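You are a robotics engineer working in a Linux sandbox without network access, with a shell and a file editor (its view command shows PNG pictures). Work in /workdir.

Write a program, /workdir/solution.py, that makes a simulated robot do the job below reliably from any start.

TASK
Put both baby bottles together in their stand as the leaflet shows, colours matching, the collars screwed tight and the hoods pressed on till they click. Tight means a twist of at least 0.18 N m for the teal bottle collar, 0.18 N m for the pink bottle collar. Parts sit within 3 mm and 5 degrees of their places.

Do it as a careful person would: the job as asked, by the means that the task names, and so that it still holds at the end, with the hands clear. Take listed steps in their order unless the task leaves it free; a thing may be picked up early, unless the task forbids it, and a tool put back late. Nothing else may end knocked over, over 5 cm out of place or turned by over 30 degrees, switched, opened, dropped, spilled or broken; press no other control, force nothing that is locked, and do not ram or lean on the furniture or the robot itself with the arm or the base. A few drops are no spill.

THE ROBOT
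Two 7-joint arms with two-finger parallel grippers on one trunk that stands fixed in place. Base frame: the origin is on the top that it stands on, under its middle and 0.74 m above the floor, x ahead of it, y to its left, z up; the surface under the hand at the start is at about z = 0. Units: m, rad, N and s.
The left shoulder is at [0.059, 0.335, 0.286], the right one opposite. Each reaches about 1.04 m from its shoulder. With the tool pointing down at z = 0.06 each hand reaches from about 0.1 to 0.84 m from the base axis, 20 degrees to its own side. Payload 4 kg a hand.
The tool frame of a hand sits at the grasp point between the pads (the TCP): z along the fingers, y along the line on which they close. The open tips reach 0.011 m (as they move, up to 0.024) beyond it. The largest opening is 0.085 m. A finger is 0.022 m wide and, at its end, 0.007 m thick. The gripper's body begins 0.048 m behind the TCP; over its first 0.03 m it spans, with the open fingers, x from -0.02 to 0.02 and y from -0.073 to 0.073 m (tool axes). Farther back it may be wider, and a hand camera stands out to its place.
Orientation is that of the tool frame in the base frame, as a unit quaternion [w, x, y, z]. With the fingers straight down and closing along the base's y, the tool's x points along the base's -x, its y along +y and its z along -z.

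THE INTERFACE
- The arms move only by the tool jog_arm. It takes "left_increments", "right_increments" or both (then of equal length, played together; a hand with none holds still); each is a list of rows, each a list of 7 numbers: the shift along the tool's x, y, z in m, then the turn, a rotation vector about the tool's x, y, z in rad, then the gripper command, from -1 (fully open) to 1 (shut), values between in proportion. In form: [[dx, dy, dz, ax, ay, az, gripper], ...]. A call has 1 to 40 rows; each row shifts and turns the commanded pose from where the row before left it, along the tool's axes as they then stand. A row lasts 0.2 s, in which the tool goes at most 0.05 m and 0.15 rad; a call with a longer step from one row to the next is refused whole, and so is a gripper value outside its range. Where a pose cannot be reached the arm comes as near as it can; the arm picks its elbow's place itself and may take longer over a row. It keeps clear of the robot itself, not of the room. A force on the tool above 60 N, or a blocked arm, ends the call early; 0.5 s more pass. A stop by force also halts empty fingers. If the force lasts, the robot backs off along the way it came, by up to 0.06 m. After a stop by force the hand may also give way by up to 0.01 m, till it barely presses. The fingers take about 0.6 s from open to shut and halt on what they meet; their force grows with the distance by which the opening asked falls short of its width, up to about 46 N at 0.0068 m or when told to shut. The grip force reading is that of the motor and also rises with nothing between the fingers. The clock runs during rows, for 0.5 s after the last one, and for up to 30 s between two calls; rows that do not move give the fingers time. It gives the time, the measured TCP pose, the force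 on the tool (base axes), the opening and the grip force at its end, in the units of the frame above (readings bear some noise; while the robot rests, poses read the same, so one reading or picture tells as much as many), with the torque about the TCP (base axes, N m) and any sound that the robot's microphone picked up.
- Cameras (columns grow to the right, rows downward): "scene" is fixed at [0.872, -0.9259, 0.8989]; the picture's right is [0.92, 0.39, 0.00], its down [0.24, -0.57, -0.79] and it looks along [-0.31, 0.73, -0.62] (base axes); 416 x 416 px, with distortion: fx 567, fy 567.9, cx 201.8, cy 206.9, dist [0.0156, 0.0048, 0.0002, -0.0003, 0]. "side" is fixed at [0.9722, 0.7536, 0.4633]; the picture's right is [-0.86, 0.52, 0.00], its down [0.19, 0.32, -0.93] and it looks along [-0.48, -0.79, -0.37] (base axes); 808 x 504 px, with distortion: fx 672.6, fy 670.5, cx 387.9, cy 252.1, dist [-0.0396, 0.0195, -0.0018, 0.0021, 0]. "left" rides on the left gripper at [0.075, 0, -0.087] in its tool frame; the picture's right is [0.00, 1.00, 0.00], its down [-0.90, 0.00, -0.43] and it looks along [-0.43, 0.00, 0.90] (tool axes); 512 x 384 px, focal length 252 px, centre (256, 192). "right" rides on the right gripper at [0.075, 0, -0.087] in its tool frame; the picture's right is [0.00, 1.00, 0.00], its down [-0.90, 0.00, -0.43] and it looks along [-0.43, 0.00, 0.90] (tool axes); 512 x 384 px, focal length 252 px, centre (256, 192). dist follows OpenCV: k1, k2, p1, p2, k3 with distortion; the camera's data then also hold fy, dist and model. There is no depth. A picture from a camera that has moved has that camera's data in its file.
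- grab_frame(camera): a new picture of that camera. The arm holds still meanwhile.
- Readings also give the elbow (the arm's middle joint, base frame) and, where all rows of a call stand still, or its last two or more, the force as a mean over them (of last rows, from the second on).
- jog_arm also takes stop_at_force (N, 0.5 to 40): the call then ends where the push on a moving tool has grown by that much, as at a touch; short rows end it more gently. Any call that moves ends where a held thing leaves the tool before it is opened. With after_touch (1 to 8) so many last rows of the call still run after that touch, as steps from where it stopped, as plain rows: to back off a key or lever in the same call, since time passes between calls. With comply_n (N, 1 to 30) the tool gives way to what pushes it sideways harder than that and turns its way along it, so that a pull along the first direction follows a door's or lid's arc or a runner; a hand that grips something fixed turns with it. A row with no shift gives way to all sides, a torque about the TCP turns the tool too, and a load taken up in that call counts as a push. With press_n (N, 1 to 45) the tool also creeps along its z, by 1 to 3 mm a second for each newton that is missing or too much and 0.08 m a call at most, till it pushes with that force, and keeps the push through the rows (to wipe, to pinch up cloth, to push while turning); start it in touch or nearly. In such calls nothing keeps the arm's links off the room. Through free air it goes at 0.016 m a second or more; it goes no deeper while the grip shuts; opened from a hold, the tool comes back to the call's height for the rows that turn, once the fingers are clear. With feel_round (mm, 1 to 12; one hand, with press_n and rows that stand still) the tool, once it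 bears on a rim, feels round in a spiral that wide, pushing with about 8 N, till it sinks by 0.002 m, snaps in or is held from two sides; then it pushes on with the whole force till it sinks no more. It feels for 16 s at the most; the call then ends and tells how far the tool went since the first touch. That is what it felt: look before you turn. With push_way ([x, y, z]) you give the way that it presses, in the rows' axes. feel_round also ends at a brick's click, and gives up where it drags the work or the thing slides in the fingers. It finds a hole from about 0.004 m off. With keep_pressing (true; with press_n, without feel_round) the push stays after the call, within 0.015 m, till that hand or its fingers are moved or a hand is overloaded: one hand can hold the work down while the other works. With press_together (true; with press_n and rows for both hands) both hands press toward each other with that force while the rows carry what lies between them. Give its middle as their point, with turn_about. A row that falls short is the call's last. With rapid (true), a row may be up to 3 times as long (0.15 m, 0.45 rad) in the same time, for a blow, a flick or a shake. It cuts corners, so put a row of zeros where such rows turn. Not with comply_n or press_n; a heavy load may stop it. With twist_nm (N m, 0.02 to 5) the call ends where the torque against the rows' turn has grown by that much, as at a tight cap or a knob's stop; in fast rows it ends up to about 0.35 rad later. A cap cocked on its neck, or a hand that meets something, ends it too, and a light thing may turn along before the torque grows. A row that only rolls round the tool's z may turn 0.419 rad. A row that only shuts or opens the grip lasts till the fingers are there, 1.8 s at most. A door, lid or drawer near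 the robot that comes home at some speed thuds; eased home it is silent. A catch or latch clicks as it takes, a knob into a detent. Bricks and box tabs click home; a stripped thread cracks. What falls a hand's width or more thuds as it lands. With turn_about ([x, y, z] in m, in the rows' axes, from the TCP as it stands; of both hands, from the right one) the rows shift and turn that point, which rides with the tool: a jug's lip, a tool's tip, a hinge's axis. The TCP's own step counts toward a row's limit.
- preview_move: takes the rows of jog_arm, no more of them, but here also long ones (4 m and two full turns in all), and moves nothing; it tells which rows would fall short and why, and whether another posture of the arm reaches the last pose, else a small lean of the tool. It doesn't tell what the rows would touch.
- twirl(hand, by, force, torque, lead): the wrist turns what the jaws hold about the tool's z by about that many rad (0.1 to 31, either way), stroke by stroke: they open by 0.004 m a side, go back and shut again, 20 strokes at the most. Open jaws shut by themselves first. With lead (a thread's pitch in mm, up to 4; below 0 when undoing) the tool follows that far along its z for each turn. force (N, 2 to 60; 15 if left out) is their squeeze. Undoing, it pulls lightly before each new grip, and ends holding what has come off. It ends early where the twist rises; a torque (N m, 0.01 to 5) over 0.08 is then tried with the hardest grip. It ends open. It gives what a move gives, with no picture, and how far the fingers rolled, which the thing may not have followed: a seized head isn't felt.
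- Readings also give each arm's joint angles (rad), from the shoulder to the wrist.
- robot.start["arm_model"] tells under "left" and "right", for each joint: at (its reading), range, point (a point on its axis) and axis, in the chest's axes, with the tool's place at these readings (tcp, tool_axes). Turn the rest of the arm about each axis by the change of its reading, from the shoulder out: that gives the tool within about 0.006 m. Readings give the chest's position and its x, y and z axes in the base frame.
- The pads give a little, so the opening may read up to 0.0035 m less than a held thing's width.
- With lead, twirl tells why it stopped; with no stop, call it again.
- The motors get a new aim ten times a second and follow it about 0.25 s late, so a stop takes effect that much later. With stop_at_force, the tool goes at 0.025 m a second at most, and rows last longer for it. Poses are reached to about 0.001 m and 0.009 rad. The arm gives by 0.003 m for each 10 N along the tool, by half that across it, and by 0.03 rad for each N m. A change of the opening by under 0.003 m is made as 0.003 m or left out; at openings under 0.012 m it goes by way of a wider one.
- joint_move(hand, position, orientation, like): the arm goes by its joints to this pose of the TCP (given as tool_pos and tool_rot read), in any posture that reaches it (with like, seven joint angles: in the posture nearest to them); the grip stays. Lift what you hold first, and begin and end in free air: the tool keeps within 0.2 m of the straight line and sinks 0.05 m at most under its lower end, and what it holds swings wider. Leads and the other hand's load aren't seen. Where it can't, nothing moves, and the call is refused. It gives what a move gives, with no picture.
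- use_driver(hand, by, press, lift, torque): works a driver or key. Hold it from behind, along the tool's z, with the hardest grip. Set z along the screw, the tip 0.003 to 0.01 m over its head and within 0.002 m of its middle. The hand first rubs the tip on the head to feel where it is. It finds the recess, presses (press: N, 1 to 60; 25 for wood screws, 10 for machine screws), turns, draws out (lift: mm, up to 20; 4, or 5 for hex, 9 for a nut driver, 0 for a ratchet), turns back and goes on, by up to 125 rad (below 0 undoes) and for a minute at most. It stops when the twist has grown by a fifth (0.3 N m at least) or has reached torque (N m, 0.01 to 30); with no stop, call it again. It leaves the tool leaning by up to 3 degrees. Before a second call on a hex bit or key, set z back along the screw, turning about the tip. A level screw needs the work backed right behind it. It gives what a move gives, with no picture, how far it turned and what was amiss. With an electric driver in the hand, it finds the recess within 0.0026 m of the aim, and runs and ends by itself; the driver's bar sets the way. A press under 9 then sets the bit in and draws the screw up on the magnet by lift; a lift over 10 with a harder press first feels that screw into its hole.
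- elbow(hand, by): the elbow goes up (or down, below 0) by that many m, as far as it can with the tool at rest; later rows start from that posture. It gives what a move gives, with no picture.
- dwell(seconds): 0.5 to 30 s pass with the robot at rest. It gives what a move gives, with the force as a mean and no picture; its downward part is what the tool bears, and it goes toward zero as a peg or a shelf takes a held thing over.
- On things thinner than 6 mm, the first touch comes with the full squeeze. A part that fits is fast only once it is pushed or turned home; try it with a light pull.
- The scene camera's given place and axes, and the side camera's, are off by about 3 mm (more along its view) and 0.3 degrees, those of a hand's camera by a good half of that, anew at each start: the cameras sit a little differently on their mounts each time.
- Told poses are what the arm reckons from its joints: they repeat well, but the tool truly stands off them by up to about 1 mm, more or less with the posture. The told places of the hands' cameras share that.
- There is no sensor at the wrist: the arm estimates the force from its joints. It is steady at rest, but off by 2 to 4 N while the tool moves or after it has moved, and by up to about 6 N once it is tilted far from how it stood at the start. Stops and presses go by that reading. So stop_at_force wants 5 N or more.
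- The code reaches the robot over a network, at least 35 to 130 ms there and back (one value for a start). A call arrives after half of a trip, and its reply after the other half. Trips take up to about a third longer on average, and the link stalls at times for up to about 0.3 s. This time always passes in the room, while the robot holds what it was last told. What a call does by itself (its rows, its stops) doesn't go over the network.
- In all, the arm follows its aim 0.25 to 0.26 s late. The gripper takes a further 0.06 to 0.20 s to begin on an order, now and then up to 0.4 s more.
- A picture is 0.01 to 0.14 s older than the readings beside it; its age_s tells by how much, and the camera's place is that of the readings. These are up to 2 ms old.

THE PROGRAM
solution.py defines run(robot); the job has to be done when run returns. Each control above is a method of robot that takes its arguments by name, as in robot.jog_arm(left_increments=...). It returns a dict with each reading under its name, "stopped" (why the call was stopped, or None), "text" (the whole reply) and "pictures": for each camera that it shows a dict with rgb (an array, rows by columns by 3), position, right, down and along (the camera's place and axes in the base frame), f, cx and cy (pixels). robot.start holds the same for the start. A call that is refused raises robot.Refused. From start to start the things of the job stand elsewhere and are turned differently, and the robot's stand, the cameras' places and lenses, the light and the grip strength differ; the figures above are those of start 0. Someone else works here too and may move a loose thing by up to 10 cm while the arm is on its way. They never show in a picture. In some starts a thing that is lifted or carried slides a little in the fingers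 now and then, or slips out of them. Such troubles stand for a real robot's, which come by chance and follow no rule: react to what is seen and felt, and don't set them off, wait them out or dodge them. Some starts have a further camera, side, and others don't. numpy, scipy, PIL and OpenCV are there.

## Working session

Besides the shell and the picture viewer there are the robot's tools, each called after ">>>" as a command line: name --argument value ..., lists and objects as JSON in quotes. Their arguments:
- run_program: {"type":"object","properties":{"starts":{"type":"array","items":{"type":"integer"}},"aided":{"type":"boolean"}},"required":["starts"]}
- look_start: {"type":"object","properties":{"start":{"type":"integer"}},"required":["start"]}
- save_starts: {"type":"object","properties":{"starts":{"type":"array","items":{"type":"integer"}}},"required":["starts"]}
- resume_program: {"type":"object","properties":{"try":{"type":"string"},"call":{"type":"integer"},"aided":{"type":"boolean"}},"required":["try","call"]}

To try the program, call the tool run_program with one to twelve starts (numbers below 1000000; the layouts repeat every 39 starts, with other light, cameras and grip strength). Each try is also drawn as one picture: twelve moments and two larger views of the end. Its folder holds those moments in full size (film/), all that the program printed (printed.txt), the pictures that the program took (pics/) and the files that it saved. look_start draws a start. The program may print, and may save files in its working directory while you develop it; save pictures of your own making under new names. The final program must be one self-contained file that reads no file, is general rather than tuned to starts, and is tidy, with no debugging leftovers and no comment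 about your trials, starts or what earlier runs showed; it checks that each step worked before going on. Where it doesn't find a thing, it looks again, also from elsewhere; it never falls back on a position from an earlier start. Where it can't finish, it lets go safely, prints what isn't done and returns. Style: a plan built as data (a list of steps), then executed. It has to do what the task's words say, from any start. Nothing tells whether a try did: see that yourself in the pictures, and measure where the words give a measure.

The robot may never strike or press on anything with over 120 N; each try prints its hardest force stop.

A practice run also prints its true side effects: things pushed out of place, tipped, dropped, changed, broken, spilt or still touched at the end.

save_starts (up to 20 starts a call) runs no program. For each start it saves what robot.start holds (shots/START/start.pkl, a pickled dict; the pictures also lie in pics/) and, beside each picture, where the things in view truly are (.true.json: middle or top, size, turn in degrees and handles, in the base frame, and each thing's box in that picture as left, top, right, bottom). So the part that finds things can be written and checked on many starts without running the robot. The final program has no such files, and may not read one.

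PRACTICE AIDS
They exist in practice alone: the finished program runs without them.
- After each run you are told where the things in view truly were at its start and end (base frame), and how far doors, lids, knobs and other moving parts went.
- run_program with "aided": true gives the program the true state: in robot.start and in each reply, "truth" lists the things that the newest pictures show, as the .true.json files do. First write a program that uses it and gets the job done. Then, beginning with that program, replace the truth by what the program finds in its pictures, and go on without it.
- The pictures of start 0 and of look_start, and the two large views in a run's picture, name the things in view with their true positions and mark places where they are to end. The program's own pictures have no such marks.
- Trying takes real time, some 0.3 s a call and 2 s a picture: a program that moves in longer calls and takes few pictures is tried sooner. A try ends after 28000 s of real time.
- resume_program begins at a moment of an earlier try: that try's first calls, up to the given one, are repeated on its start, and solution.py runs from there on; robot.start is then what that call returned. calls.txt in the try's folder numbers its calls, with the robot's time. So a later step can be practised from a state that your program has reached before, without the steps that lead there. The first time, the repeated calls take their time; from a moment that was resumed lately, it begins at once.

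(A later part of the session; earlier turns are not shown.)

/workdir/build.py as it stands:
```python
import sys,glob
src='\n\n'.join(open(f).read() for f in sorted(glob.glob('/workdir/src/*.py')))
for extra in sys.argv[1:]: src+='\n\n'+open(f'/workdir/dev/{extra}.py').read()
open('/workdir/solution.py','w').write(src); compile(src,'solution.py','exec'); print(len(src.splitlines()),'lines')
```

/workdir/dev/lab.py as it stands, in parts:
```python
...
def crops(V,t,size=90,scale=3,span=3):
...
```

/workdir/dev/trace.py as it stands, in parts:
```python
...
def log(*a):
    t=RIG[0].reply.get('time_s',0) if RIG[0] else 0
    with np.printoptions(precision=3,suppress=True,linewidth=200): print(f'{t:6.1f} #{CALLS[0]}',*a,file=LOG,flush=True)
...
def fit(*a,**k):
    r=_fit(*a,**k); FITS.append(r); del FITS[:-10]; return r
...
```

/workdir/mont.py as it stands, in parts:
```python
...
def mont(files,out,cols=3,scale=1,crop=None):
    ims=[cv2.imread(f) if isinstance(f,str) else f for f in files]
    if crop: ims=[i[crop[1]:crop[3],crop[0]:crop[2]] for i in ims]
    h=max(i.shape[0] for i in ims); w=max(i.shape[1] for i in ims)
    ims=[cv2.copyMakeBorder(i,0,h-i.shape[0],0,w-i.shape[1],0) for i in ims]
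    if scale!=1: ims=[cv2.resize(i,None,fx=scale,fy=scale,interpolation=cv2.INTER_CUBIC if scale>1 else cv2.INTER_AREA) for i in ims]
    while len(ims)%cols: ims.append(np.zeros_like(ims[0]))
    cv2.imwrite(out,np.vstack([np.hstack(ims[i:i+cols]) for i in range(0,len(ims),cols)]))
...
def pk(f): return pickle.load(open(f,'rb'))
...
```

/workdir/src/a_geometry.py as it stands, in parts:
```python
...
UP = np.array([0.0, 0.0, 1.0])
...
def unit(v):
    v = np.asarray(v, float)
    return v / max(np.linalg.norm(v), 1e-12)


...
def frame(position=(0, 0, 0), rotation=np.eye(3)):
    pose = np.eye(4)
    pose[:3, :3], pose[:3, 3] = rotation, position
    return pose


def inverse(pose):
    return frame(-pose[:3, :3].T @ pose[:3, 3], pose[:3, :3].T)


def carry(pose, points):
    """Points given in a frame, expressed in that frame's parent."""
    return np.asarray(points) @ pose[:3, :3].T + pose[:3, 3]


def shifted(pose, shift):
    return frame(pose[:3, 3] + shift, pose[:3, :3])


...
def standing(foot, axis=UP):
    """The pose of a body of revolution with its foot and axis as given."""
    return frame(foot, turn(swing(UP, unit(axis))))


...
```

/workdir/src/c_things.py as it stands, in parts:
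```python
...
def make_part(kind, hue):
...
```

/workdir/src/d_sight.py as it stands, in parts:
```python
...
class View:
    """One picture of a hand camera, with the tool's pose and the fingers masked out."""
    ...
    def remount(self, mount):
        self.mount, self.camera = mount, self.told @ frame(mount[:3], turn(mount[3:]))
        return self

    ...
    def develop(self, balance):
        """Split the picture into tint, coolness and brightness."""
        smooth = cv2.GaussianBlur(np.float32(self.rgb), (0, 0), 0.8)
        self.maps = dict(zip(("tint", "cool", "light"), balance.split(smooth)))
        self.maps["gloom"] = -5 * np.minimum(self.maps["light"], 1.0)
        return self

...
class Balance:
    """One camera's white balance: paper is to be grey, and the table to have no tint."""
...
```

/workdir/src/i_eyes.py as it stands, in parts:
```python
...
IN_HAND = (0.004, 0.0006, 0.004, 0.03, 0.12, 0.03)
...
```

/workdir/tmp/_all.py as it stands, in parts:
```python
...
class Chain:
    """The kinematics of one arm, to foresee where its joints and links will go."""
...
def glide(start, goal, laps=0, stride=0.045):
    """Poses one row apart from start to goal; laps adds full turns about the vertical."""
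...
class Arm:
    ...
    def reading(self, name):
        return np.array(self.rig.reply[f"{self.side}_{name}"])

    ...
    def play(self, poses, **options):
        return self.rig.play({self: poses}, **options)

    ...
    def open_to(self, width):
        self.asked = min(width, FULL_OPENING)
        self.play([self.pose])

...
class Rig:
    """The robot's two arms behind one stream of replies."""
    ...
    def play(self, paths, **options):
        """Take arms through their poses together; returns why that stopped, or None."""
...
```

```bash
cd /workdir; cut -c1-190 runs/015_start0/log.txt | head -150
```

```text
  14.0 #15 survey {'left': array([-0.1,  1. ,  2.2, -0.7, -0.2,  0.4]), 'right': array([ 0.1,  0.9, -0.2, -1. , -1.5, -1.8])} []
  14.0 #15 SET_IN pink bottle loose [array([ 0.3,  0. ,  0.1,  1.8,  0. ,  1.4, -0.2]), array([ 0.5,  0. ,  0.3,  1.8, -0. ,  1.4, -0.3])]
  22.7 #16   grasp left yaw 178 lean 0 rows 8 slant 0
  27.3 #20   confirm pink bottle 2 err 0.7 -0.3 -0.0 tilt 0/0 0.68 0.60
  27.3 #20   grasp left yaw -180 lean 0 rows 5 slant 0
  29.4 #22   confirm pink bottle 3 err 0.8 -0.3 0.0 tilt 0/0 0.70 0.73
  33.4 #24   feel short 1.0 F [ 1.2 -0.4  2.6]
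  33.4 #25   confirm pink bottle 4 err 0.9 -0.3 0.0 tilt 0/0 0.68 0.63
  37.0 #27   place left yaw 150 lean 0 rows 10
  39.1 #29   in hand err 1.0 -1.1 -0.3 tilt 1/1 0.67 0.40 0.19 seat [ 0.3  0.1 72.6] w 0.052
  41.4 #31   in hand err 0.5 -1.1 -0.2 tilt 0/0 0.58 0.36 0.20 seat [ 0.5  0.5 72. ] w 0.0516
  41.4 #31   confirm stand 2 err 0.5 -0.0 0.0 tilt 0/0 0.92 0.94
  41.4 #31   stack [0. 0. 0.] 0.94
  41.4 #31   place left yaw 150 lean 0 rows 6
  43.6 #33   in hand err 1.2 -1.1 0.2 tilt 1/1 0.53 0.33 0.12 seat [ 0.7 -0.  72.4] w 0.0516
  48.5 #35   feel short 2.4 F [0.2 0.2 2.7] foot z 6.7
  54.7 #41   seat True 0.75 fit err 0.6 -0.3 -0.0 tilt 0/0 off [-0.8  0.  -0.3]
  54.7 #41 SET_IN teal bottle loose [array([ 0.4,  0.4, -0. ,  1.9,  0. ,  0.8,  0.1]), array([ 0.1,  0.1,  0.6,  1.7, -0.1,  1.4,  0.1])]
  57.6 #42   grasp right yaw -148 lean 0 rows 10 slant 0
  62.7 #46   confirm teal bottle 2 err -1.8 0.0 -0.1 tilt 0/0 0.65 0.62
  62.7 #46   grasp right yaw -149 lean 0 rows 5 slant 0
  64.7 #48   confirm teal bottle 3 err -1.7 0.1 -0.1 tilt 0/0 0.63 0.60
  68.8 #50   feel short 0.6 F [-0.5  0.9  1.1]
  68.8 #51   confirm teal bottle 4 err -1.6 0.1 -0.2 tilt 0/0 0.62 0.61
  72.3 #53   place right yaw -135 lean 0 rows 9
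  74.7 #55   in hand err -1.3 0.3 -0.6 tilt 1/0 0.56 0.37 0.14 seat [ 0.  -0.3 73.4] w 0.0508
  76.9 #57   in hand err -1.7 0.3 -0.5 tilt 0/0 0.42 0.27 0.11 seat [ 0.  -0.6 73.4] w 0.0508
  76.9 #57   confirm stand 2 err -1.8 0.0 0.0 tilt 0/0 0.91 0.87
  76.9 #57   stack [0. 0. 0.] 0.87
  76.9 #57   place right yaw -135 lean 0 rows 6
  79.1 #59   in hand err -1.2 0.2 -0.9 tilt 0/0 0.60 0.37 0.13 seat [ 0.1 -0.7 73.2] w 0.0508
  83.6 #61   feel short 2.5 F [-2.5 -1.7  5.1] foot z 6.6
  90.4 #67   seat True 0.79 fit err -1.4 -0.2 -1.0 tilt 0/0 off [-0.6 -0.5 -1.1]
  90.4 #67 SET_IN pink vent loose [array([-0.1,  0.1,  0.3,  1.7, -0. ,  1.4,  0. ]), array([ 0.8,  0.6,  0.1,  1.6, -0.1,  1. ,  0. ])]
  94.1 #68   grasp left yaw -174 lean 0 rows 7 slant 0
  98.9 #72   confirm pink vent 2 err 0.6 0.3 -0.5 tilt 0/0 0.97 0.99
  98.9 #72   grasp left yaw 179 lean 0 rows 5 slant 0
 100.9 #74   confirm pink vent 3 err 0.6 0.3 -0.5 tilt 0/0 0.98 0.98
 105.0 #76   feel short 0.3 F [-0.6 -2.   1.9]
 105.0 #77   confirm pink vent 4 err 0.7 0.1 -0.6 tilt 0/0 0.98 0.99
 108.3 #79   place left yaw 150 lean 0 rows 8
 110.4 #81   in hand err -0.5 -0.6 -1.6 tilt 0/0 0.75 0.78 0.83 seat [-1.7  0.5 95.9] w 0.0159
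 112.7 #83   in hand err -1.5 -0.4 -2.1 tilt 0/0 0.68 0.77 0.71 seat [-1.7  0.3 96.7] w 0.0159
 112.7 #83   confirm stand 2 err 0.9 -0.3 0.0 tilt 0/0 0.99 0.99
 112.7 #83   stack [-1.5  0.1  0. ] 0.85 err 0.4 -0.4 -0.0 tilt 0/0
 112.7 #83   place left yaw 150 lean 0 rows 5
 114.8 #85   in hand err -1.5 -0.2 -1.9 tilt 1/1 0.78 0.81 0.77 seat [-2.1  0.6 96.6] w 0.0159
 122.0 #87   feel short 1.5 F [0.3 0.9 3.8] foot z 37.3
 128.4 #93   seat True 0.92 fit err 1.0 -0.6 -0.1 tilt 1/0 off [-0.9 -0.1  0.4]
 128.4 #93 SET_IN teal vent loose [array([ 0.3,  0.3, -0.1,  1.9,  0. ,  0.9,  0.1]), array([ 0.2,  0.1,  0.6,  1.7, -0. ,  1.4,  0.1])]
 131.3 #94   grasp right yaw -178 lean 0 rows 7 slant 0
 136.0 #98   confirm teal vent 2 err -1.5 1.0 -0.5 tilt 0/0 0.97 0.96
 136.0 #98   grasp right yaw 180 lean 0 rows 5 slant 0
 138.0 #100   confirm teal vent 3 err -1.4 0.9 -0.5 tilt 0/0 0.97 0.98
 141.9 #102   feel short 1.4 F [-0.5  1.8  2. ]
 141.9 #103   confirm teal vent 4 err -1.3 0.9 -0.5 tilt 0/0 0.97 0.98
 145.2 #105   place right yaw -135 lean 0 rows 10
 147.9 #107   in hand err -2.4 -2.0 -2.4 tilt 1/0 0.81 0.83 0.68 seat [-2.2  0.  95.9] w 0.0159
 150.2 #109   in hand err -3.2 -2.9 -3.1 tilt 1/0 0.72 0.76 0.68 seat [-2.4  0.2 96.9] w 0.0159
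 150.2 #109   confirm stand 2 err -2.0 -0.2 0.0 tilt 0/0 0.98 0.98
 150.2 #109   stack [-0.3 -0.1 -0. ] 0.81 err -1.1 -0.0 -0.0 tilt 0/0
 150.2 #109   place right yaw -135 lean 1 rows 5
 152.2 #111   in hand err -2.7 -1.8 -3.2 tilt 0/1 0.71 0.76 0.72 seat [-2.2  0.2 96.8] w 0.0159
 159.7 #113   feel short 1.2 F [-0.7  0.7  2. ] foot z 36.4
 166.1 #119   seat True 0.92 fit err -1.5 -0.8 -0.7 tilt 1/0 off [-0.6  0.  -0.2]
 166.1 #119 SET_IN pink nipple loose [array([-0.1,  0.1,  0.3,  1.7, -0. ,  1.4,  0. ]), array([ 0.9,  0.6,  0.2,  1.5, -0.1,  1.1,  0.1])]
 169.8 #120   grasp left yaw 170 lean 5 rows 9 slant 0
 174.6 #124   confirm pink nipple 2 err 1.1 -0.7 -0.0 tilt 0/0 0.75 0.83
 174.6 #124   grasp left yaw 179 lean 0 rows 5 slant 0
 176.6 #126   confirm pink nipple 3 err 1.2 -0.8 0.0 tilt 0/0 0.74 0.73
 180.7 #128   feel short 0.5 F [-0.3 -0.1  2.2]
 180.7 #129   confirm pink nipple 4 err 1.2 -0.8 0.0 tilt 0/0 0.61 0.36
 183.8 #131   place left yaw 150 lean 0 rows 7
 185.9 #133   in hand err 0.2 -0.1 -1.3 tilt 4/0 0.74 0.42 0.48 seat [ 0.7  0.  29.4] w 0.0296
 188.0 #135   in hand err -1.5 -0.1 -2.4 tilt 5/0 0.80 0.57 0.64 seat [-0.1  0.1 30.5] w 0.0296
 188.0 #135   confirm stand 2 err 0.9 -0.5 0.0 tilt 0/0 0.98 0.98
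 188.0 #135   stack [-1.   0.2  0. ] 0.82 err 1.0 -0.4 -0.5 tilt 0/0
 188.0 #135   place left yaw 150 lean 5 rows 5
 190.0 #137   in hand err -1.3 0.7 -2.4 tilt 1/5 0.78 0.58 0.67 seat [-0.3 -0.  30.4] w 0.0296
 193.9 #139   feel short 1.2 F [-0.3 -0.8  5.8] foot z 105.1
 200.3 #145   seat True 0.88 fit err 0.7 -0.1 0.9 tilt 1/0 off [-2.3  0.5  0.9]
 200.3 #145 SET_IN teal nipple loose [array([ 0.3,  0.3, -0.1,  1.8,  0. ,  1. ,  0.1]), array([ 0.3,  0.1,  0.7,  1.7, -0.1,  1.4,  0.1])]
 203.0 #146   grasp right yaw -73 lean 20 rows 21 slant 0
 210.6 #150   confirm teal nipple 2 err -1.5 -0.8 0.6 tilt 19/19 0.72 0.75
 210.6 #150   grasp right yaw 96 lean 19 rows 29 slant 0
 217.8 #152   confirm teal nipple 3 err -1.4 -0.7 0.6 tilt 19/19 0.80 0.91
 221.9 #154   feel short 0.7 F [-0.5  1.4  0.7]
 221.9 #155   confirm teal nipple 4 err -1.2 -0.7 0.7 tilt 19/19 0.78 0.74
 223.0 #156 SETBACK the fingers met no teal nipple | 0.77 0.78 0.74
 226.7 #159 SET_IN teal nipple lost [array([-0.1,  0.1,  0.3,  1.7, -0. ,  1.4,  0.1]), array([ 1.3,  1. ,  1.3,  1.7, -0.6,  1.3, -1.4])]
 226.7 #159   find teal nipple
 237.7 #167   found err -2.1 -7.0 4.0 tilt 0/19
 237.7 #167   grasp right yaw -151 lean 0 rows 8 slant 0
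 242.9 #171   confirm teal nipple 2 err -0.7 -3.2 5.9 tilt 9/19 0.71 0.66
 242.9 #171   grasp right yaw -167 lean 9 rows 5 slant 0
 245.0 #173   confirm teal nipple 3 err -1.9 -0.3 0.5 tilt 19/19 0.77 0.74
 249.2 #175   feel short 1.7 F [-0.8  1.1  0.5]
 249.2 #176   confirm teal nipple 4 err -1.9 -0.4 0.5 tilt 19/19 0.64 0.43
 250.5 #177 SETBACK the fingers met no teal nipple | 0.65 0.64 0.43
 254.3 #180 SET_IN teal nipple lost [array([-0.1,  0.1,  0.3,  1.7, -0. ,  1.4,  0.1]), array([ 1.2,  0.8,  1. ,  1.7, -0.4,  1.1,  0.1])]
 254.3 #180   find teal nipple
 264.8 #188   found err -2.1 -6.8 4.0 tilt 0/19
 264.8 #188   grasp right yaw -150 lean 0 rows 8 slant 0
 269.9 #192   confirm teal nipple 2 err -0.6 -3.2 5.9 tilt 9/19 0.69 0.69
 269.9 #192   grasp right yaw -164 lean 9 rows 6 slant 0
 272.2 #194   confirm teal nipple 3 err -1.8 -0.3 0.4 tilt 19/19 0.75 0.73
 276.4 #196   feel short 1.2 F [-1.5  1.5  0.9]
 276.4 #197   confirm teal nipple 4 err -1.9 -0.4 0.5 tilt 19/19 0.62 0.38
 277.7 #198 SETBACK the fingers met no teal nipple | 0.63 0.62 0.38
 281.6 #201 SET_IN teal nipple lost [array([-0.1,  0.1,  0.3,  1.7, -0. ,  1.4,  0.1]), array([ 1.3,  0.9,  1.1,  1.7, -0.5,  1.2,  0.2])]
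 281.6 #201   find teal nipple
 292.0 #209   found err -2.0 -7.0 4.0 tilt 0/19
 292.0 #209   grasp right yaw -153 lean 0 rows 8 slant 0
 297.5 #213   confirm teal nipple 2 err -0.8 -2.8 6.0 tilt 10/19 0.69 0.65
 297.5 #213   grasp right yaw -154 lean 10 rows 5 slant 0
 299.5 #215   confirm teal nipple 3 err -1.8 -0.2 0.5 tilt 20/19 0.74 0.71
 303.8 #217   feel short 0.8 F [-1.2  0.4  0.5]
 303.8 #218   confirm teal nipple 4 err -1.8 -0.4 0.5 tilt 19/19 0.61 0.36
 305.1 #219 SETBACK the fingers met no teal nipple | 0.60 0.61 0.36
 308.5 #222 SET_IN teal nipple lost [array([-0.1,  0.1,  0.3,  1.7, -0. ,  1.4,  0.1]), array([ 1.3,  0.9,  1.2,  1.7, -0.5,  1.2,  0.4])]
 308.5 #222   find teal nipple
 319.1 #230   found err -2.1 -5.9 4.0 tilt 0/18
 319.1 #230   grasp right yaw -154 lean 0 rows 8 slant 0
 324.4 #234   confirm teal nipple 2 err -1.2 -1.9 5.9 tilt 10/18 0.69 0.67
 324.4 #234   grasp right yaw -151 lean 10 rows 5 slant 0
 326.4 #236   confirm teal nipple 3 err -2.0 0.5 0.3 tilt 19/18 0.75 0.69
 330.6 #238   feel short 0.5 F [-1.6  2.1  0.8]
 330.6 #239   confirm teal nipple 4 err -2.1 0.3 0.3 tilt 18/18 0.63 0.40
 331.9 #240 SETBACK the fingers met no teal nipple | 0.63 0.63 0.40
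 335.4 #243 SET_IN teal nipple lost [array([-0.1,  0.1,  0.3,  1.7, -0. ,  1.4,  0.1]), array([ 1.3,  0.9,  1.2,  1.7, -0.6,  1.2,  0.5])]
 335.4 #243   find teal nipple
 345.9 #251   found err -1.9 -5.5 4.0 tilt 0/17
 345.9 #251   grasp right yaw -155 lean 0 rows 8 slant 0
 351.1 #255   confirm teal nipple 2 err -1.3 -0.8 5.9 tilt 12/17 0.63 0.63
 351.1 #255   grasp right yaw -151 lean 12 rows 5 slant 0
 353.1 #257   confirm teal nipple 3 err -2.0 0.7 0.2 tilt 18/17 0.75 0.71
 357.2 #259   feel short 1.6 F [-1.4  0.9 -0.1]
 357.2 #260   confirm teal nipple 4 err -2.0 0.4 0.2 tilt 18/17 0.59 0.31
 358.2 #261 SETBACK the fingers met no teal nipple | 0.59 0.59 0.31
 362.4 #264 SET_IN teal nipple lost [array([-0.1,  0.1,  0.3,  1.7, -0. ,  1.4,  0.1]), array([ 1.3,  0.9,  1.2,  1.7, -0.6,  1.2,  0.6])]
 362.4 #264   find teal nipple
 373.0 #272   found err -2.1 -5.3 4.0 tilt 0/17
 373.0 #272   grasp right yaw -155 lean 0 rows 8 slant 0
 378.1 #276   confirm teal nipple 2 err -1.9 -0.1 -1.4 tilt 16/17 0.74 0.67
 378.1 #276   grasp right yaw -79 lean 16 rows 14 slant 0
 382.3 #278   confirm teal nipple 3 err -2.1 0.5 0.0 tilt 17/17 0.75 0.65
 386.3 #280   feel short 0.2 F [-1.7  1.2  0.7]
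 386.3 #281   confirm teal nipple 4 err -2.2 0.5 -0.0 tilt 17/17 0.65 0.48
 387.8 #282 SETBACK the fingers met no teal nipple | 0.64 0.65 0.48
 391.3 #285 SET_IN pink collar loose [array([-0.1,  0.1,  0.3,  1.7, -0. ,  1.4,  0.1]), array([ 1.2,  0.8,  1. ,  1.7, -0.4,  1.1,  1.6])]
```

View /workdir/runs/015_start0/film.png

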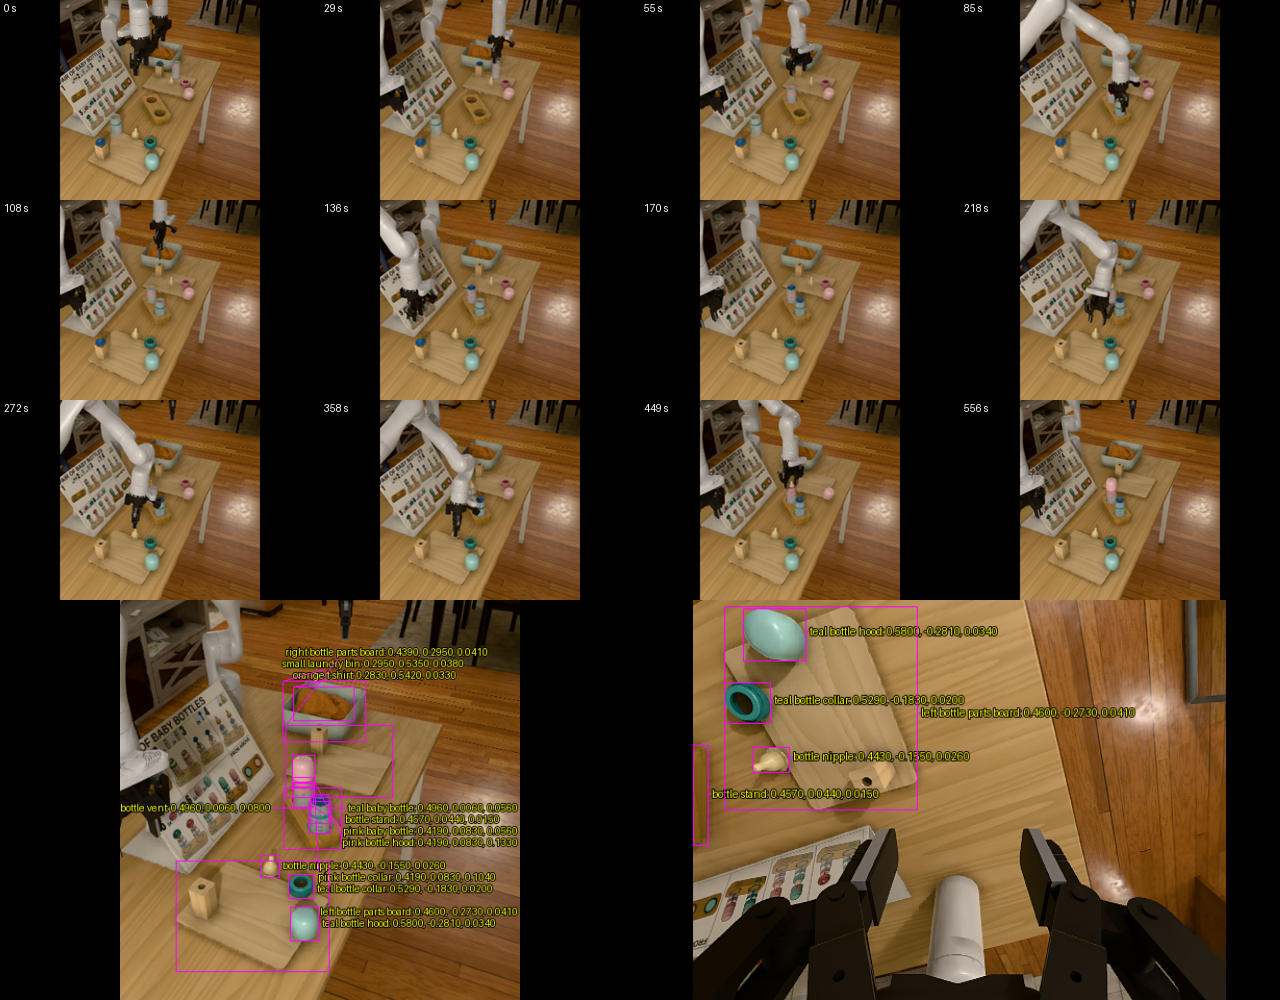

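```bash
cd /workdir && cut -c1-170 runs/015_start0/log.txt | tail -n +151; sed -n '155,158p' runs/015_start0/calls.txt; ls runs/015_start0 runs/015_start0/pics | head -20; du -sh runs/015_start0; df -h . | tail -1
```

```text
 395.9 #286   grasp left yaw -178 lean 0 rows 9 slant 0
 402.4 #290   confirm pink collar 2 err 0.4 0.0 -0.5 tilt 0/0 0.92 0.94
 402.4 #290   grasp left yaw 179 lean 0 rows 5 slant 0
 406.1 #292   confirm pink collar 3 err 0.5 0.0 -0.5 tilt 0/0 0.91 0.89
 409.9 #294   feel short 0.7 F [ 1.  -1.2  0.1]
 409.9 #295   confirm pink collar 4 err 0.6 0.0 -0.5 tilt 0/0 0.85 0.68
 413.5 #297   place left yaw 150 lean 0 rows 9
 415.8 #299   in hand err -0.4 -0.1 -0.3 tilt 0/0 0.71 0.65 0.34 seat [-1.   0.1 25. ] w 0.0532
 417.9 #301   in hand err -0.7 -0.5 -1.4 tilt 1/1 0.67 0.65 0.32 seat [-0.8 -0.1 25.8] w 0.0532
 417.9 #301   confirm stand 2 err 0.6 -0.1 0.0 tilt 0/0 0.98 0.99
 417.9 #301   stack [-1.8  0.5  0. ] 0.80 err 0.6 -0.1 0.0 tilt 0/0
 417.9 #301   place left yaw 150 lean 1 rows 5
 419.9 #303   in hand err 0.3 -0.1 -0.4 tilt 2/1 0.72 0.66 0.17 seat [-0.2 -0.3 24.7] w 0.0532
 426.1 #305   feel short 4.0 F [ 1.  -0.2  2.6] foot z 100.8
 432.5 #311   seat True 0.83 fit err 1.0 -0.5 0.2 tilt 5/0 off [-2.4 -2.  -0.3]
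 432.5 #311 SCREW_TIGHT pink collar seated [array([ 0.7,  0.3, -0.1,  1.8,  0.1,  1. , -0.3]), array([ 0.8,  0.5,  1.8,  1.7, -0.4,  1.5,  0.6])]
 436.0 #315   confirm stand 2 err 0.7 0.1 0.0 tilt 0/0 0.96 0.98
 436.0 #315   stack [-0.9 -0.6 -0. ] 0.57 err 1.0 -0.5 0.6 tilt 0/0
 442.6 #319   feel short 0.9 F [ 0.5 -0.5  0.7]
 446.8 #321   press 27 z 135.4 F [-3.9  1.9 27.1] T [-0.01  0.1  -0.04] w 0.0464 j7 -0.37 
 449.4 #322   press 27 z 134.4 F [-2.2  1.6 24.7] T [ 0.04 -0.04  0.1 ] w 0.0464 j7 0.51 
 452.0 #323   press 27 z 133.6 F [-3.8  3.8 27.8] T [-0.03  0.03  0.11] w 0.0464 j7 1.39 
 454.5 #324   press 27 z 132.7 F [-1.9  1.9 26.4] T [ 0.38  0.19 -0.09] w 0.0464 j7 2.27 
 463.5 #329   feel short 0.6 F [-0.1  0.8  0.6]
 467.7 #331   press 27 z 133.0 F [-3.4 -0.7 24.3] T [0.43 0.11 0.22] w 0.048 j7 -0.40 
 470.3 #332   press 27 z 132.0 F [-3.3  1.  26.8] T [ 0.03 -0.12  0.05] w 0.048 j7 0.49 
 473.0 #333   press 27 z 130.9 F [-2.5  2.2 24.8] T [ 0.23  0.23 -0.12] w 0.048 j7 1.36 
 475.5 #334   press 27 z 130.2 F [-2.4  3.9 26.6] T [0.22 0.27 0.08] w 0.048 j7 2.24 
 484.4 #339   feel short 0.4 F [-0.9 -0.8  1.1]
 488.6 #341   press 27 z 129.7 F [-0.3  0.3 27.3] T [-0.13  0.14  0.29] w 0.0464 j7 -0.27 
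 491.2 #342   press 27 z 129.6 F [-0.3  1.1 25.9] T [0.08 0.03 0.21] w 0.0464 j7 0.66 
 493.7 #343   press 27 z 129.5 F [-4.3  1.5 28.9] T [0.03 0.09 0.26] w 0.0464 j7 1.54 
 496.3 #344   press 27 z 129.5 F [-3.2  4.8 28.1] T [0.29 0.14 0.3 ] w 0.0464 j7 2.40 
 499.6 #347 SET_IN pink hood loose [array([ 0.9,  0.4,  0.5,  1.7, -0.2,  1. ,  2.3]), array([ 0.8,  0.4,  1.8,  1.7, -0.4,  1.5,  0.6])]
 499.6 #347   grasp left yaw 163 lean 14 rows 21 slant 0
 507.0 #351   confirm pink hood 2 err 0.5 -1.1 0.3 tilt 14/15 0.86 0.81
 507.0 #351   grasp left yaw 165 lean 14 rows 5 slant 0
 509.0 #353   confirm pink hood 3 err 0.6 -1.0 0.6 tilt 14/15 0.78 0.67
 513.0 #355   feel short 0.9 F [ 0.7 -0.4  1.1]
 513.0 #356   confirm pink hood 4 err 0.7 -1.0 0.4 tilt 15/15 0.71 0.46
 516.6 #358   place left yaw 150 lean 0 rows 8
 518.9 #360   in hand err 0.7 -0.6 -0.3 tilt 2/1 0.59 0.50 0.47 seat [-0.9 -0.6 38.4] w 0.0504
 521.0 #362   in hand err 1.2 -1.0 -0.4 tilt 5/1 0.61 0.49 0.46 seat [-1.7 -0.1 38.8] w 0.0504
 521.0 #362   confirm stand 2 err 0.7 0.0 0.0 tilt 0/0 0.98 0.99
 521.0 #362   stack [ 0.1  0.5 -0. ] 0.54 err 1.3 -0.3 0.5 tilt 0/0
 521.0 #362   place left yaw 150 lean 5 rows 5
 523.0 #364   in hand err 2.6 -0.7 1.1 tilt 3/4 0.55 0.47 0.45 seat [-1.4  0.9 37.8] w 0.05
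 529.0 #366   feel short 4.0 F [ 0.5 -1.   2. ] foot z 109.7
 535.0 #372   seat True 0.70 fit err 0.7 -1.1 1.3 tilt 1/0 off [0.5 0.6 1.3]
 535.0 #372 PRESS_ON pink hood seated [array([ 1.2,  0.4,  1.2,  1.8, -0.4,  1.2,  0.6]), array([ 0.8,  0.4,  1.8,  1.7, -0.4,  1.5,  0.6])]
 538.7 #376   confirm stand 2 err 0.7 0.0 0.0 tilt 0/0 0.98 0.99
 538.7 #376   stack [0.4 0.8 0. ] 0.71 err 0.5 -0.9 0.0 tilt 0/0
 544.4 #378   feel short 5.1 F [-0.2  0.7  2.7]
 546.5 #379   press 20 z 183.0 F [-1.9  1.4 20.6] T [-0.18  0.09  0.03] w 0.0 j7 0.46 
 548.7 #380   press 30 z 182.6 F [-4.2  2.2 31. ] T [-0.2   0.18  0.01] w 0.0 j7 0.46 
 548.7 #381    HEARD ['heard: snap']
 550.8 #381   press 38 z 181.9 F [-5.6  2.9 37.7] T [-0.08  0.16  0.03] w 0.0 j7 0.47 
 556.2 #384 END cpu 27
155 221.9 s grab_frame
156 223.0 s jog_arm
157 224.1 s jog_arm
158 225.1 s jog_arm
runs/015_start0:
calls.txt
film
film.png
log.txt
pics
printed.txt
solution.py
views.pkl

runs/015_start0/pics:
000_left.json
000_left.png
000_right.json
000_right.png
000_scene.json
000_scene.png
000_side.json
000_side.png
002_left.json
72M	runs/015_start0
/dev/vda        252G  2.6G   79G   4% /
```

```bash
cd /workdir && cat > dev/p1.py <<'E'
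def run(robot):
    rig=Rig(robot); a=rig.arms[1]
    for w in (0.026,0.022,0.018):
        a.open_to(w); print(w,a.width,a.reading('grasp_force'),a.reading('force'))
        a.play([a.pose]*3); print('  ',a.width,a.reading('grasp_force'))
        robot.grab_frame(camera='right')
    a.play(glide(a.pose,shifted(a.pose,UP*0.1),stride=0.025)); print(a.width,a.reading('grasp_force'))
    robot.grab_frame(camera='right')
    a.open_to(0.05); a.open_to(0.026); print('empty',a.width,a.reading('grasp_force'))
    a.open_to(0.046); print('empty',a.width,a.reading('grasp_force'));a.open_to(0.012); print('empty',a.width,a.reading('grasp_force'))
E
python3 build.py p1
```

```text
1616 lines
```

>>> resume_program --try "015_start0" --call 155 --aided true

```text
start 0: the program ran to its end; ended at 236 s after 15 calls; force stops 0; side effects: none; picture: runs/016_start0/film.png
truly, at the start (base frame, m): bottle stand middle [0.457, 0.046, 0.015], turned 135.0 degrees; teal baby bottle middle [0.359, -0.176, 0.058], turned -18.0 degrees; bottle vent middle [0.371, -0.316, 0.063], turned 85.0 degrees; bottle nipple middle [0.445, -0.157, 0.026], turned 178.0 degrees; pink baby bottle middle [0.45, 0.368, 0.058], turned -179.0 degrees; bottle vent middle [0.355, 0.345, 0.063], turned 90.0 degrees; bottle nipple middle [0.45, 0.292, 0.03], turned 95.0 degrees; teal bottle collar middle [0.529, -0.183, 0.02], turned 151.0 degrees; teal bottle hood middle [0.58, -0.281, 0.034], turned -124.0 degrees; pink bottle collar middle [0.529, 0.31, 0.02], turned 170.0 degrees; pink bottle hood middle [0.578, 0.215, 0.031], turned -131.0 degrees; right bottle parts board middle [0.439, 0.295, 0.041], turned 90.0 degrees; baby bottle leaflet middle [0.185, -0.025, 0.133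], turned 89.0 degrees; left bottle parts board middle [0.46, -0.273, 0.041], turned 85.0 degrees; small laundry bin middle [0.295, 0.535, 0.038], turned 90.0 degrees; orange t-shirt middle [0.283, 0.542, 0.033], its own corners (two of the hem, then the upper outer ends) [[0.338, 0.573, 0.006], [0.327, 0.507, 0.006], [0.302, 0.458, 0.008], [0.255, 0.566, 0.005]], the middle of its top edge [0.283, 0.48, 0.031], 21% lying open
truly, at the end (base frame, m): bottle stand middle [0.457, 0.046, 0.015], turned 135.0 degrees; teal baby bottle middle [0.495, 0.007, 0.056], turned -3.0 degrees; bottle vent middle [0.495, 0.008, 0.08], turned 130.0 degrees; bottle nipple middle [0.414, -0.24, 0.021], turned -59.0 degrees; pink baby bottle middle [0.417, 0.085, 0.056], turned 158.0 degrees; bottle vent middle [0.416, 0.085, 0.08], turned 67.0 degrees; bottle nipple middle [0.416, 0.085, 0.128], turned 66.0 degrees; teal bottle collar middle [0.529, -0.183, 0.02], turned 151.0 degrees; teal bottle hood middle [0.58, -0.281, 0.034], turned -124.0 degrees; pink bottle collar middle [0.529, 0.31, 0.02], turned 170.0 degrees; pink bottle hood middle [0.578, 0.215, 0.031], turned -131.0 degrees; left bottle parts board middle [0.46, -0.273, 0.041], turned 85.0 degrees; baby bottle leaflet middle [0.185, -0.025, 0.133], turned 89.0 degrees; orange t-shirt middle [0.283, 0.542, 0.033], its own corners (two of the hem, then the upper outer ends) [[0.338, 0.573, 0.006], [0.327, 0.507, 0.006], [0.302, 0.458, 0.008], [0.255, 0.566, 0.005]], the middle of its top edge [0.283, 0.48, 0.031], 21% lying open; small laundry bin middle [0.295, 0.535, 0.038], turned 90.0 degrees; right bottle parts board middle [0.439, 0.295, 0.041], turned 90.0 degrees
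0.026 0.0264 0.5 [-0.3  1.1 -0.3]
   0.026 0.5
0.022 0.0224 2.0 [-0.5  1.2  0.4]
   0.0224 2.4
0.018 0.018 5.9 [-1.   1.2  2.6]
   0.018 6.2
0.018 6.0
empty 0.0264 0.1
empty 0.0464 0.1
empty 0.0116 0.0
```

```bash
cd /workdir && ls runs/016_start0/pics | grep right.png; python3 -c "
from mont import *
import glob
f=sorted(glob.glob('runs/016_start0/pics/*right.png'))[-4:]
mont(['runs/015_start0/pics/155_right.png']+f+['runs/015_start0/pics/133_left.png'],'tmp/a.png',cols=3,scale=2,crop=(156,120,356,320))"
```

```text
185_right.png
188_right.png
191_right.png
195_right.png
197_right.png[ WARN:0@0.010] global loadsave.cpp:275 findDecoder imread_('runs/015_start0/pics/155_right.png'): can't open/read file: check file path/integrity
[ WARN:0@0.035] global loadsave.cpp:275 findDecoder imread_('runs/015_start0/pics/133_left.png'): can't open/read file: check file path/integrity
Traceback (most recent call last):
  File "<string>", line 5, in <module>
    mont(['runs/015_start0/pics/155_right.png']+f+['runs/015_start0/pics/133_left.png'],'tmp/a.png',cols=3,scale=2,crop=(156,120,356,320))
    ~~~~^^^^^^^^^^^^^^^^^^^^^^^^^^^^^^^^^^^^^^^^^^^^^^^^^^^^^^^^^^^^^^^^^^^^^^^^^^^^^^^^^^^^^^^^^^^^^^^^^^^^^^^^^^^^^^^^^^^^^^^^^^^^^^^^^^
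  File "/workdir/mont.py", line 4, in mont
    if crop: ims=[i[crop[1]:crop[3],crop[0]:crop[2]] for i in ims]
                  ~^^^^^^^^^^^^^^^^^^^^^^^^^^^^^^^^^
TypeError: 'NoneType' object is not subscriptable
```

View /workdir/tmp/a.png

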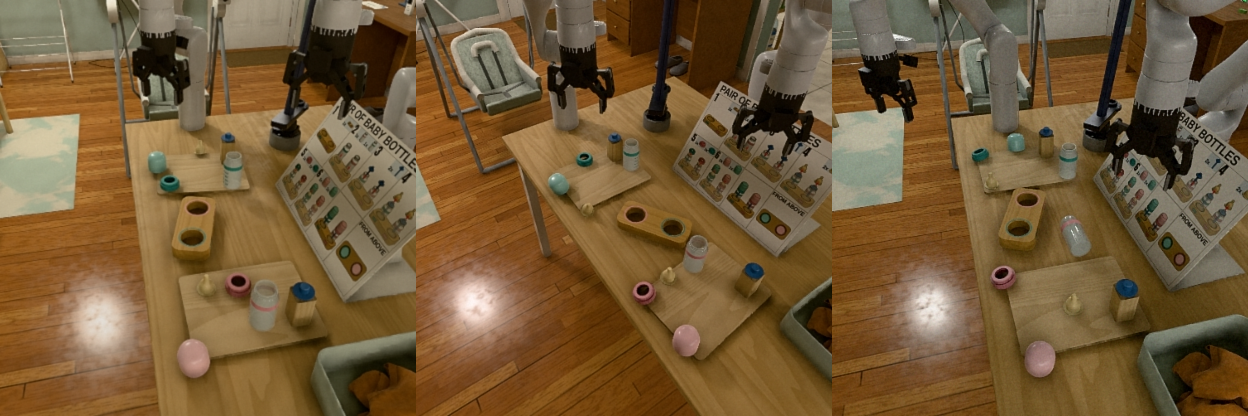

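```bash
cd /workdir && python3 -c "
from mont import *
import glob
f=sorted(glob.glob('runs/016_start0/pics/*right.png'))
l=sorted(glob.glob('runs/015_start0/pics/*left.png')); print([x[-12:-9] for x in l])
mont(f+[l[28]],'tmp/a.png',cols=3,scale=2,crop=(156,120,356,320))"
```

```text
['000', '002', '005', '009', '012', '016', '021', '023', '026', '029', '034', '037', '039', '046', '049', '085', '087', '089', '093', '098', '100', '103', '110', '112', '147', '149', '151', '155', '159', '161', '163', '170', '172', '328', '330', '332', '335', '339', '341', '343', '350', '352', '354', '356', '393', '395', '397', '400', '404', '406', '408', '415', '417', '419', '421']
```

View /workdir/tmp/a.png

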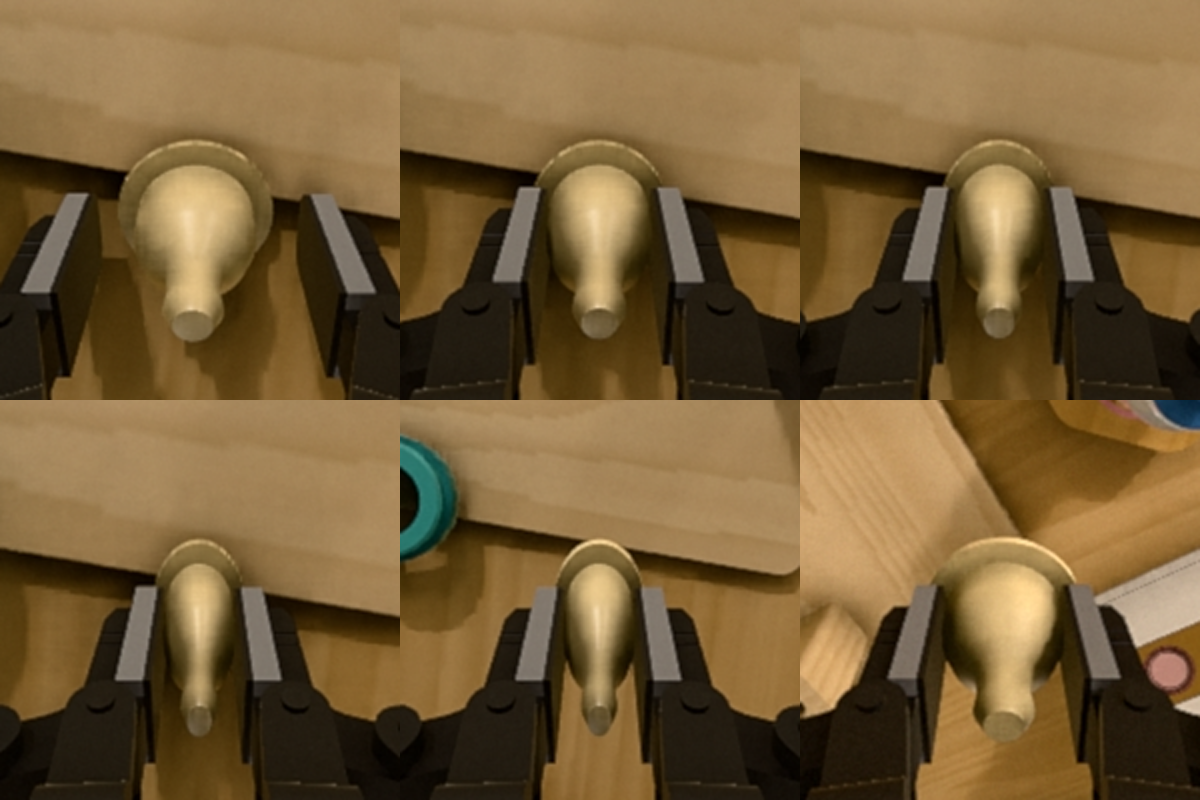

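```bash
cd /workdir
cat >> dev/lab.py <<'E'
def load_run(path):
    d=pk(f'/workdir/runs/{path}/views.pkl'); B={}
    for k,(w,g) in d['balances'].items():
        b=Balance.__new__(Balance); b.wood,b.gains=w,g; B[k]=b
    def view(r):
        v=View({**r['pic'],'rgb':cv2.imdecode(r['pic']['png'],1)},r['side'],r['pose'],r['width']).remount(d['mounts'][r['side']]).develop(B[r['side']])
        v.tool=r['pose']; return v
    return d['views'],view
E
cat > tmp/h1.py <<'E'
from dev.lab import *
R,view=load_run('015_start0')
seen={}
for r in R:
    if not r['load']: continue
    kind,hue,seat=r['load']; seat=seen.setdefault((kind,hue),seat); v=view(r); out=[]
    y=unit(np.cross(seat[:3,2],np.cross([0,1,0],seat[:3,2]))); seat=frame(seat[:3,3],np.c_[np.cross(y,seat[:3,2]),y,seat[:3,2]])
    for sy,sx in((1,1),(.97,1),(.94,1),(.91,1),(.88,1),(.94,1.03)):
        t=make_part(kind,hue); t.state='held'; t.solids=[s*[sx,sy,1] for s in t.solids]
        f=fit(t,r['pose']@seat,[v],IN_HAND,axes=r['pose'][:3,:3]); d=inverse(r['pose'])@f.pose
        m=(carry(d,UP*t.height/2)-carry(seat,UP*t.height/2))*1000
        out.append('%.2f %4.1f %4.1f %4.1f %4.1f'%(f.support,*m,np.degrees(d[0,2]-seat[0,2])))
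    print(kind[:3],hue[0],r['width'],' | '.join(out))
E
python3 -m tmp.h1
```

```text
bot p 0.052 0.67 -0.1  0.1  0.2 -0.1 | 0.69  0.5  0.1 -1.0 -0.1 | 0.68  1.1  0.1 -2.2 -0.0 | 0.53  1.4  0.3 -3.4  0.3 | 0.52  1.9  0.2 -4.5  0.4 | 0.64  0.6  0.1 -2.1  0.6
bot p 0.0516 0.58  0.1  0.1 -0.5 -0.1 | 0.59  0.7  0.1 -1.7 -0.0 | 0.52  1.1  0.2 -2.7  0.1 | 0.45  1.5  0.2 -3.5  0.2 | 0.36 -0.8  0.1  2.4 -1.0 | 0.52  0.8  0.2 -2.8  0.8
bot p 0.0516 0.53  0.2 -0.0  0.0 -0.3 | 0.53  0.8  0.0 -1.0 -0.3 | 0.49  1.3 -0.0 -2.2 -0.2 | 0.47  1.6 -0.1 -3.1  0.1 | 0.44  1.8  0.0 -3.9  0.4 | 0.50  0.9 -0.0 -2.2  0.5
bot t 0.0508 0.56 -0.0 -0.4  0.6  0.1 | 0.53  0.5 -0.3 -0.4  0.0 | 0.50  1.0 -0.1 -1.4  0.2 | 0.44  1.3  0.0 -2.4  0.4 | 0.39  1.7 -0.3 -3.4  0.6 | 0.49  0.5 -0.1 -1.2  0.8
bot t 0.0508 0.42 -0.2 -0.4  0.5  0.1 | 0.41  0.3 -0.4 -0.4  0.0 | 0.38  0.7 -0.3 -1.3 -0.0 | 0.33  1.0 -0.4 -2.1  0.3 | 0.29  1.2 -0.2 -2.9  0.6 | 0.37  0.6 -0.3 -1.3  0.2
bot t 0.0508 0.61 -0.1 -0.3  0.3 -0.0 | 0.58  0.3 -0.2 -0.7  0.1 | 0.57  0.8 -0.1 -1.8  0.3 | 0.51  1.3 -0.0 -2.8  0.4 | 0.47  1.7 -0.1 -4.1  0.7 | 0.54  0.3 -0.0 -1.6  0.9
ven p 0.0159 0.75 -1.5  0.2  1.3  0.1 | 0.84 -1.6  0.1  1.4  0.2 | 0.95 -1.5  0.1  1.4  0.3 | 0.95 -1.4  0.1  1.3  0.3 | 0.94 -1.3  0.2  1.1  0.5 | 0.94 -2.6  0.2  3.4 -0.2
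ven p 0.0159 0.68 -1.4  0.2  1.6 -0.2 | 0.79 -1.2  0.1  1.3 -0.1 | 0.85 -1.1  0.1  1.1  0.0 | 0.88 -0.8  0.1  0.7  0.1 | 0.89 -0.5  0.1  0.3  0.4 | 0.86 -1.9  0.1  2.8 -0.4
ven p 0.0159 0.76 -1.4 -0.0  1.3  0.2 | 0.83 -1.3 -0.0  1.2  0.3 | 0.91 -1.1 -0.1  0.9  0.4 | 0.91 -0.9 -0.1  0.7  0.6 | 0.91 -0.6 -0.1  0.3  0.8 | 0.89 -2.1 -0.1  2.8 -0.0
ven t 0.0159 0.81 -2.3 -0.0  2.1  0.7 | 0.84 -2.2 -0.1  2.0  0.8 | 0.85 -2.0 -0.1  1.7  1.0 | 0.93 -1.8 -0.2  1.4  1.0 | 0.94 -1.5 -0.2  1.1  1.2 | 0.82 -2.9 -0.2  3.5  0.5
ven t 0.0159 0.69 -1.9 -0.1  2.0  0.6 | 0.74 -1.8 -0.2  1.9  0.6 | 0.80 -1.5 -0.3  1.4  0.8 | 0.91 -1.4 -0.4  1.2  0.9 | 0.97 -1.1 -0.4  0.9  1.0 | 0.85 -2.5 -0.3  3.3  0.3
ven t 0.0159 0.64 -2.0 -0.1  1.8  0.1 | 0.74 -2.0 -0.2  1.8  0.2 | 0.77 -1.6 -0.3  1.1  0.3 | 0.88 -1.4 -0.3  0.8  0.5 | 0.94 -1.1 -0.4  0.5  0.6 | 0.81 -2.5 -0.3  2.8 -0.1
nip p 0.0296 0.74 -0.5  0.1  0.8 -3.1 | 0.72 -0.2  0.1  0.5 -3.0 | 0.66 -0.1  0.1  0.4 -2.6 | 0.66  0.3  0.2 -0.2 -1.8 | 0.53  0.6  0.2 -0.6 -1.2 | 0.67 -1.1  0.1  1.4 -2.9
nip p 0.0296 0.80 -1.4 -0.1  1.4 -4.1 | 0.80 -1.4 -0.1  1.4 -3.9 | 0.77 -1.1 -0.1  1.1 -3.4 | 0.72 -0.9 -0.1  0.8 -2.9 | 0.62 -0.6  0.0  0.4 -2.2 | 0.75 -2.3 -0.1  2.3 -3.8
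nip p 0.0296 0.78 -0.9 -0.1  0.7 -2.9 | 0.80 -0.9 -0.1  0.9 -3.0 | 0.76 -0.8 -0.1  0.7 -2.8 | 0.71 -0.5 -0.1  0.4 -2.2 | 0.64 -0.1 -0.1 -0.2 -1.2 | 0.74 -1.9 -0.1  2.0 -3.2
col p 0.0532 0.72 -0.9  0.1  0.5  0.5 | 0.71 -0.2  0.0 -0.7 -1.0 | 0.69  0.3  0.1 -1.5 -3.1 | 0.67  0.6  0.1 -2.2 -5.4 | 0.53  0.6  0.0 -2.0 -3.6 | 0.67 -0.6  0.1 -1.1 -7.5
col p 0.0532 0.69 -0.5 -0.1  1.1  0.1 | 0.67  0.2 -0.1 -0.1 -1.4 | 0.61  0.7 -0.1 -1.4 -5.3 | 0.59  0.9 -0.1 -2.2 -9.0 | 0.51  0.9 -0.1 -2.3 -9.2 | 0.60  0.1 -0.1 -1.3 -9.9
col p 0.0532 0.71 -0.3 -0.0  0.1 -1.2 | 0.68  0.1 -0.0 -0.9 -4.5 | 0.67  0.5 -0.1 -2.0 -8.4 | 0.64  1.2 -0.1 -3.3 -11.0 | 0.58  1.7 -0.1 -4.3 -12.8 | 0.68 -0.1 -0.1 -1.7 -10.8
hoo p 0.0504 0.59  0.6 -0.0 -0.1  1.9 | 0.60  0.8 -0.0 -0.5  1.8 | 0.61  0.6  0.0 -0.5  0.8 | 0.62 -0.7 -0.0  0.5 -3.4 | 0.62 -2.0 -0.1  1.0 -9.1 | 0.60 -0.6 -0.0  1.1  0.8
hoo p 0.0504 0.64  0.5 -0.2  0.8  3.8 | 0.67  0.4 -0.2  0.7  2.6 | 0.67  0.3 -0.2  0.5  1.6 | 0.65 -1.4 -0.1  1.8 -3.4 | 0.61 -2.7 -0.1  2.2 -10.3 | 0.68 -1.0 -0.2  2.0  1.4
hoo p 0.05 0.51  0.8 -0.1  0.2  3.7 | 0.54  0.6 -0.1  0.1  2.2 | 0.58  0.9 -0.3 -0.1  2.6 | 0.53  0.4 -0.2  0.0  0.7 | 0.46 -1.4 -0.2  1.0 -5.9 | 0.54 -0.3 -0.3  1.1  2.4
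```

```bash
cd /workdir && cat > tmp/h2.py <<'E'
from dev.lab import *
R,view=load_run('015_start0')
out=[]
for r in R:
    if r['call'] in (126,129,133,135,145,143):
        v=view(r); t=make_part('nipple','pink'); x=min([x for x in r['truth'] if 'nipple' in x['name']],key=lambda x:-x['centre'][1])
        t.pose=standing(np.array(x['centre'])-UP*.021+[.0009,-.0005,0])
        out+=crops([v],t,size=100,scale=4,span=3)
mont(out,'tmp/a.png',cols=3)
E
python3 -m tmp.h2
```

```text
(no output)
```

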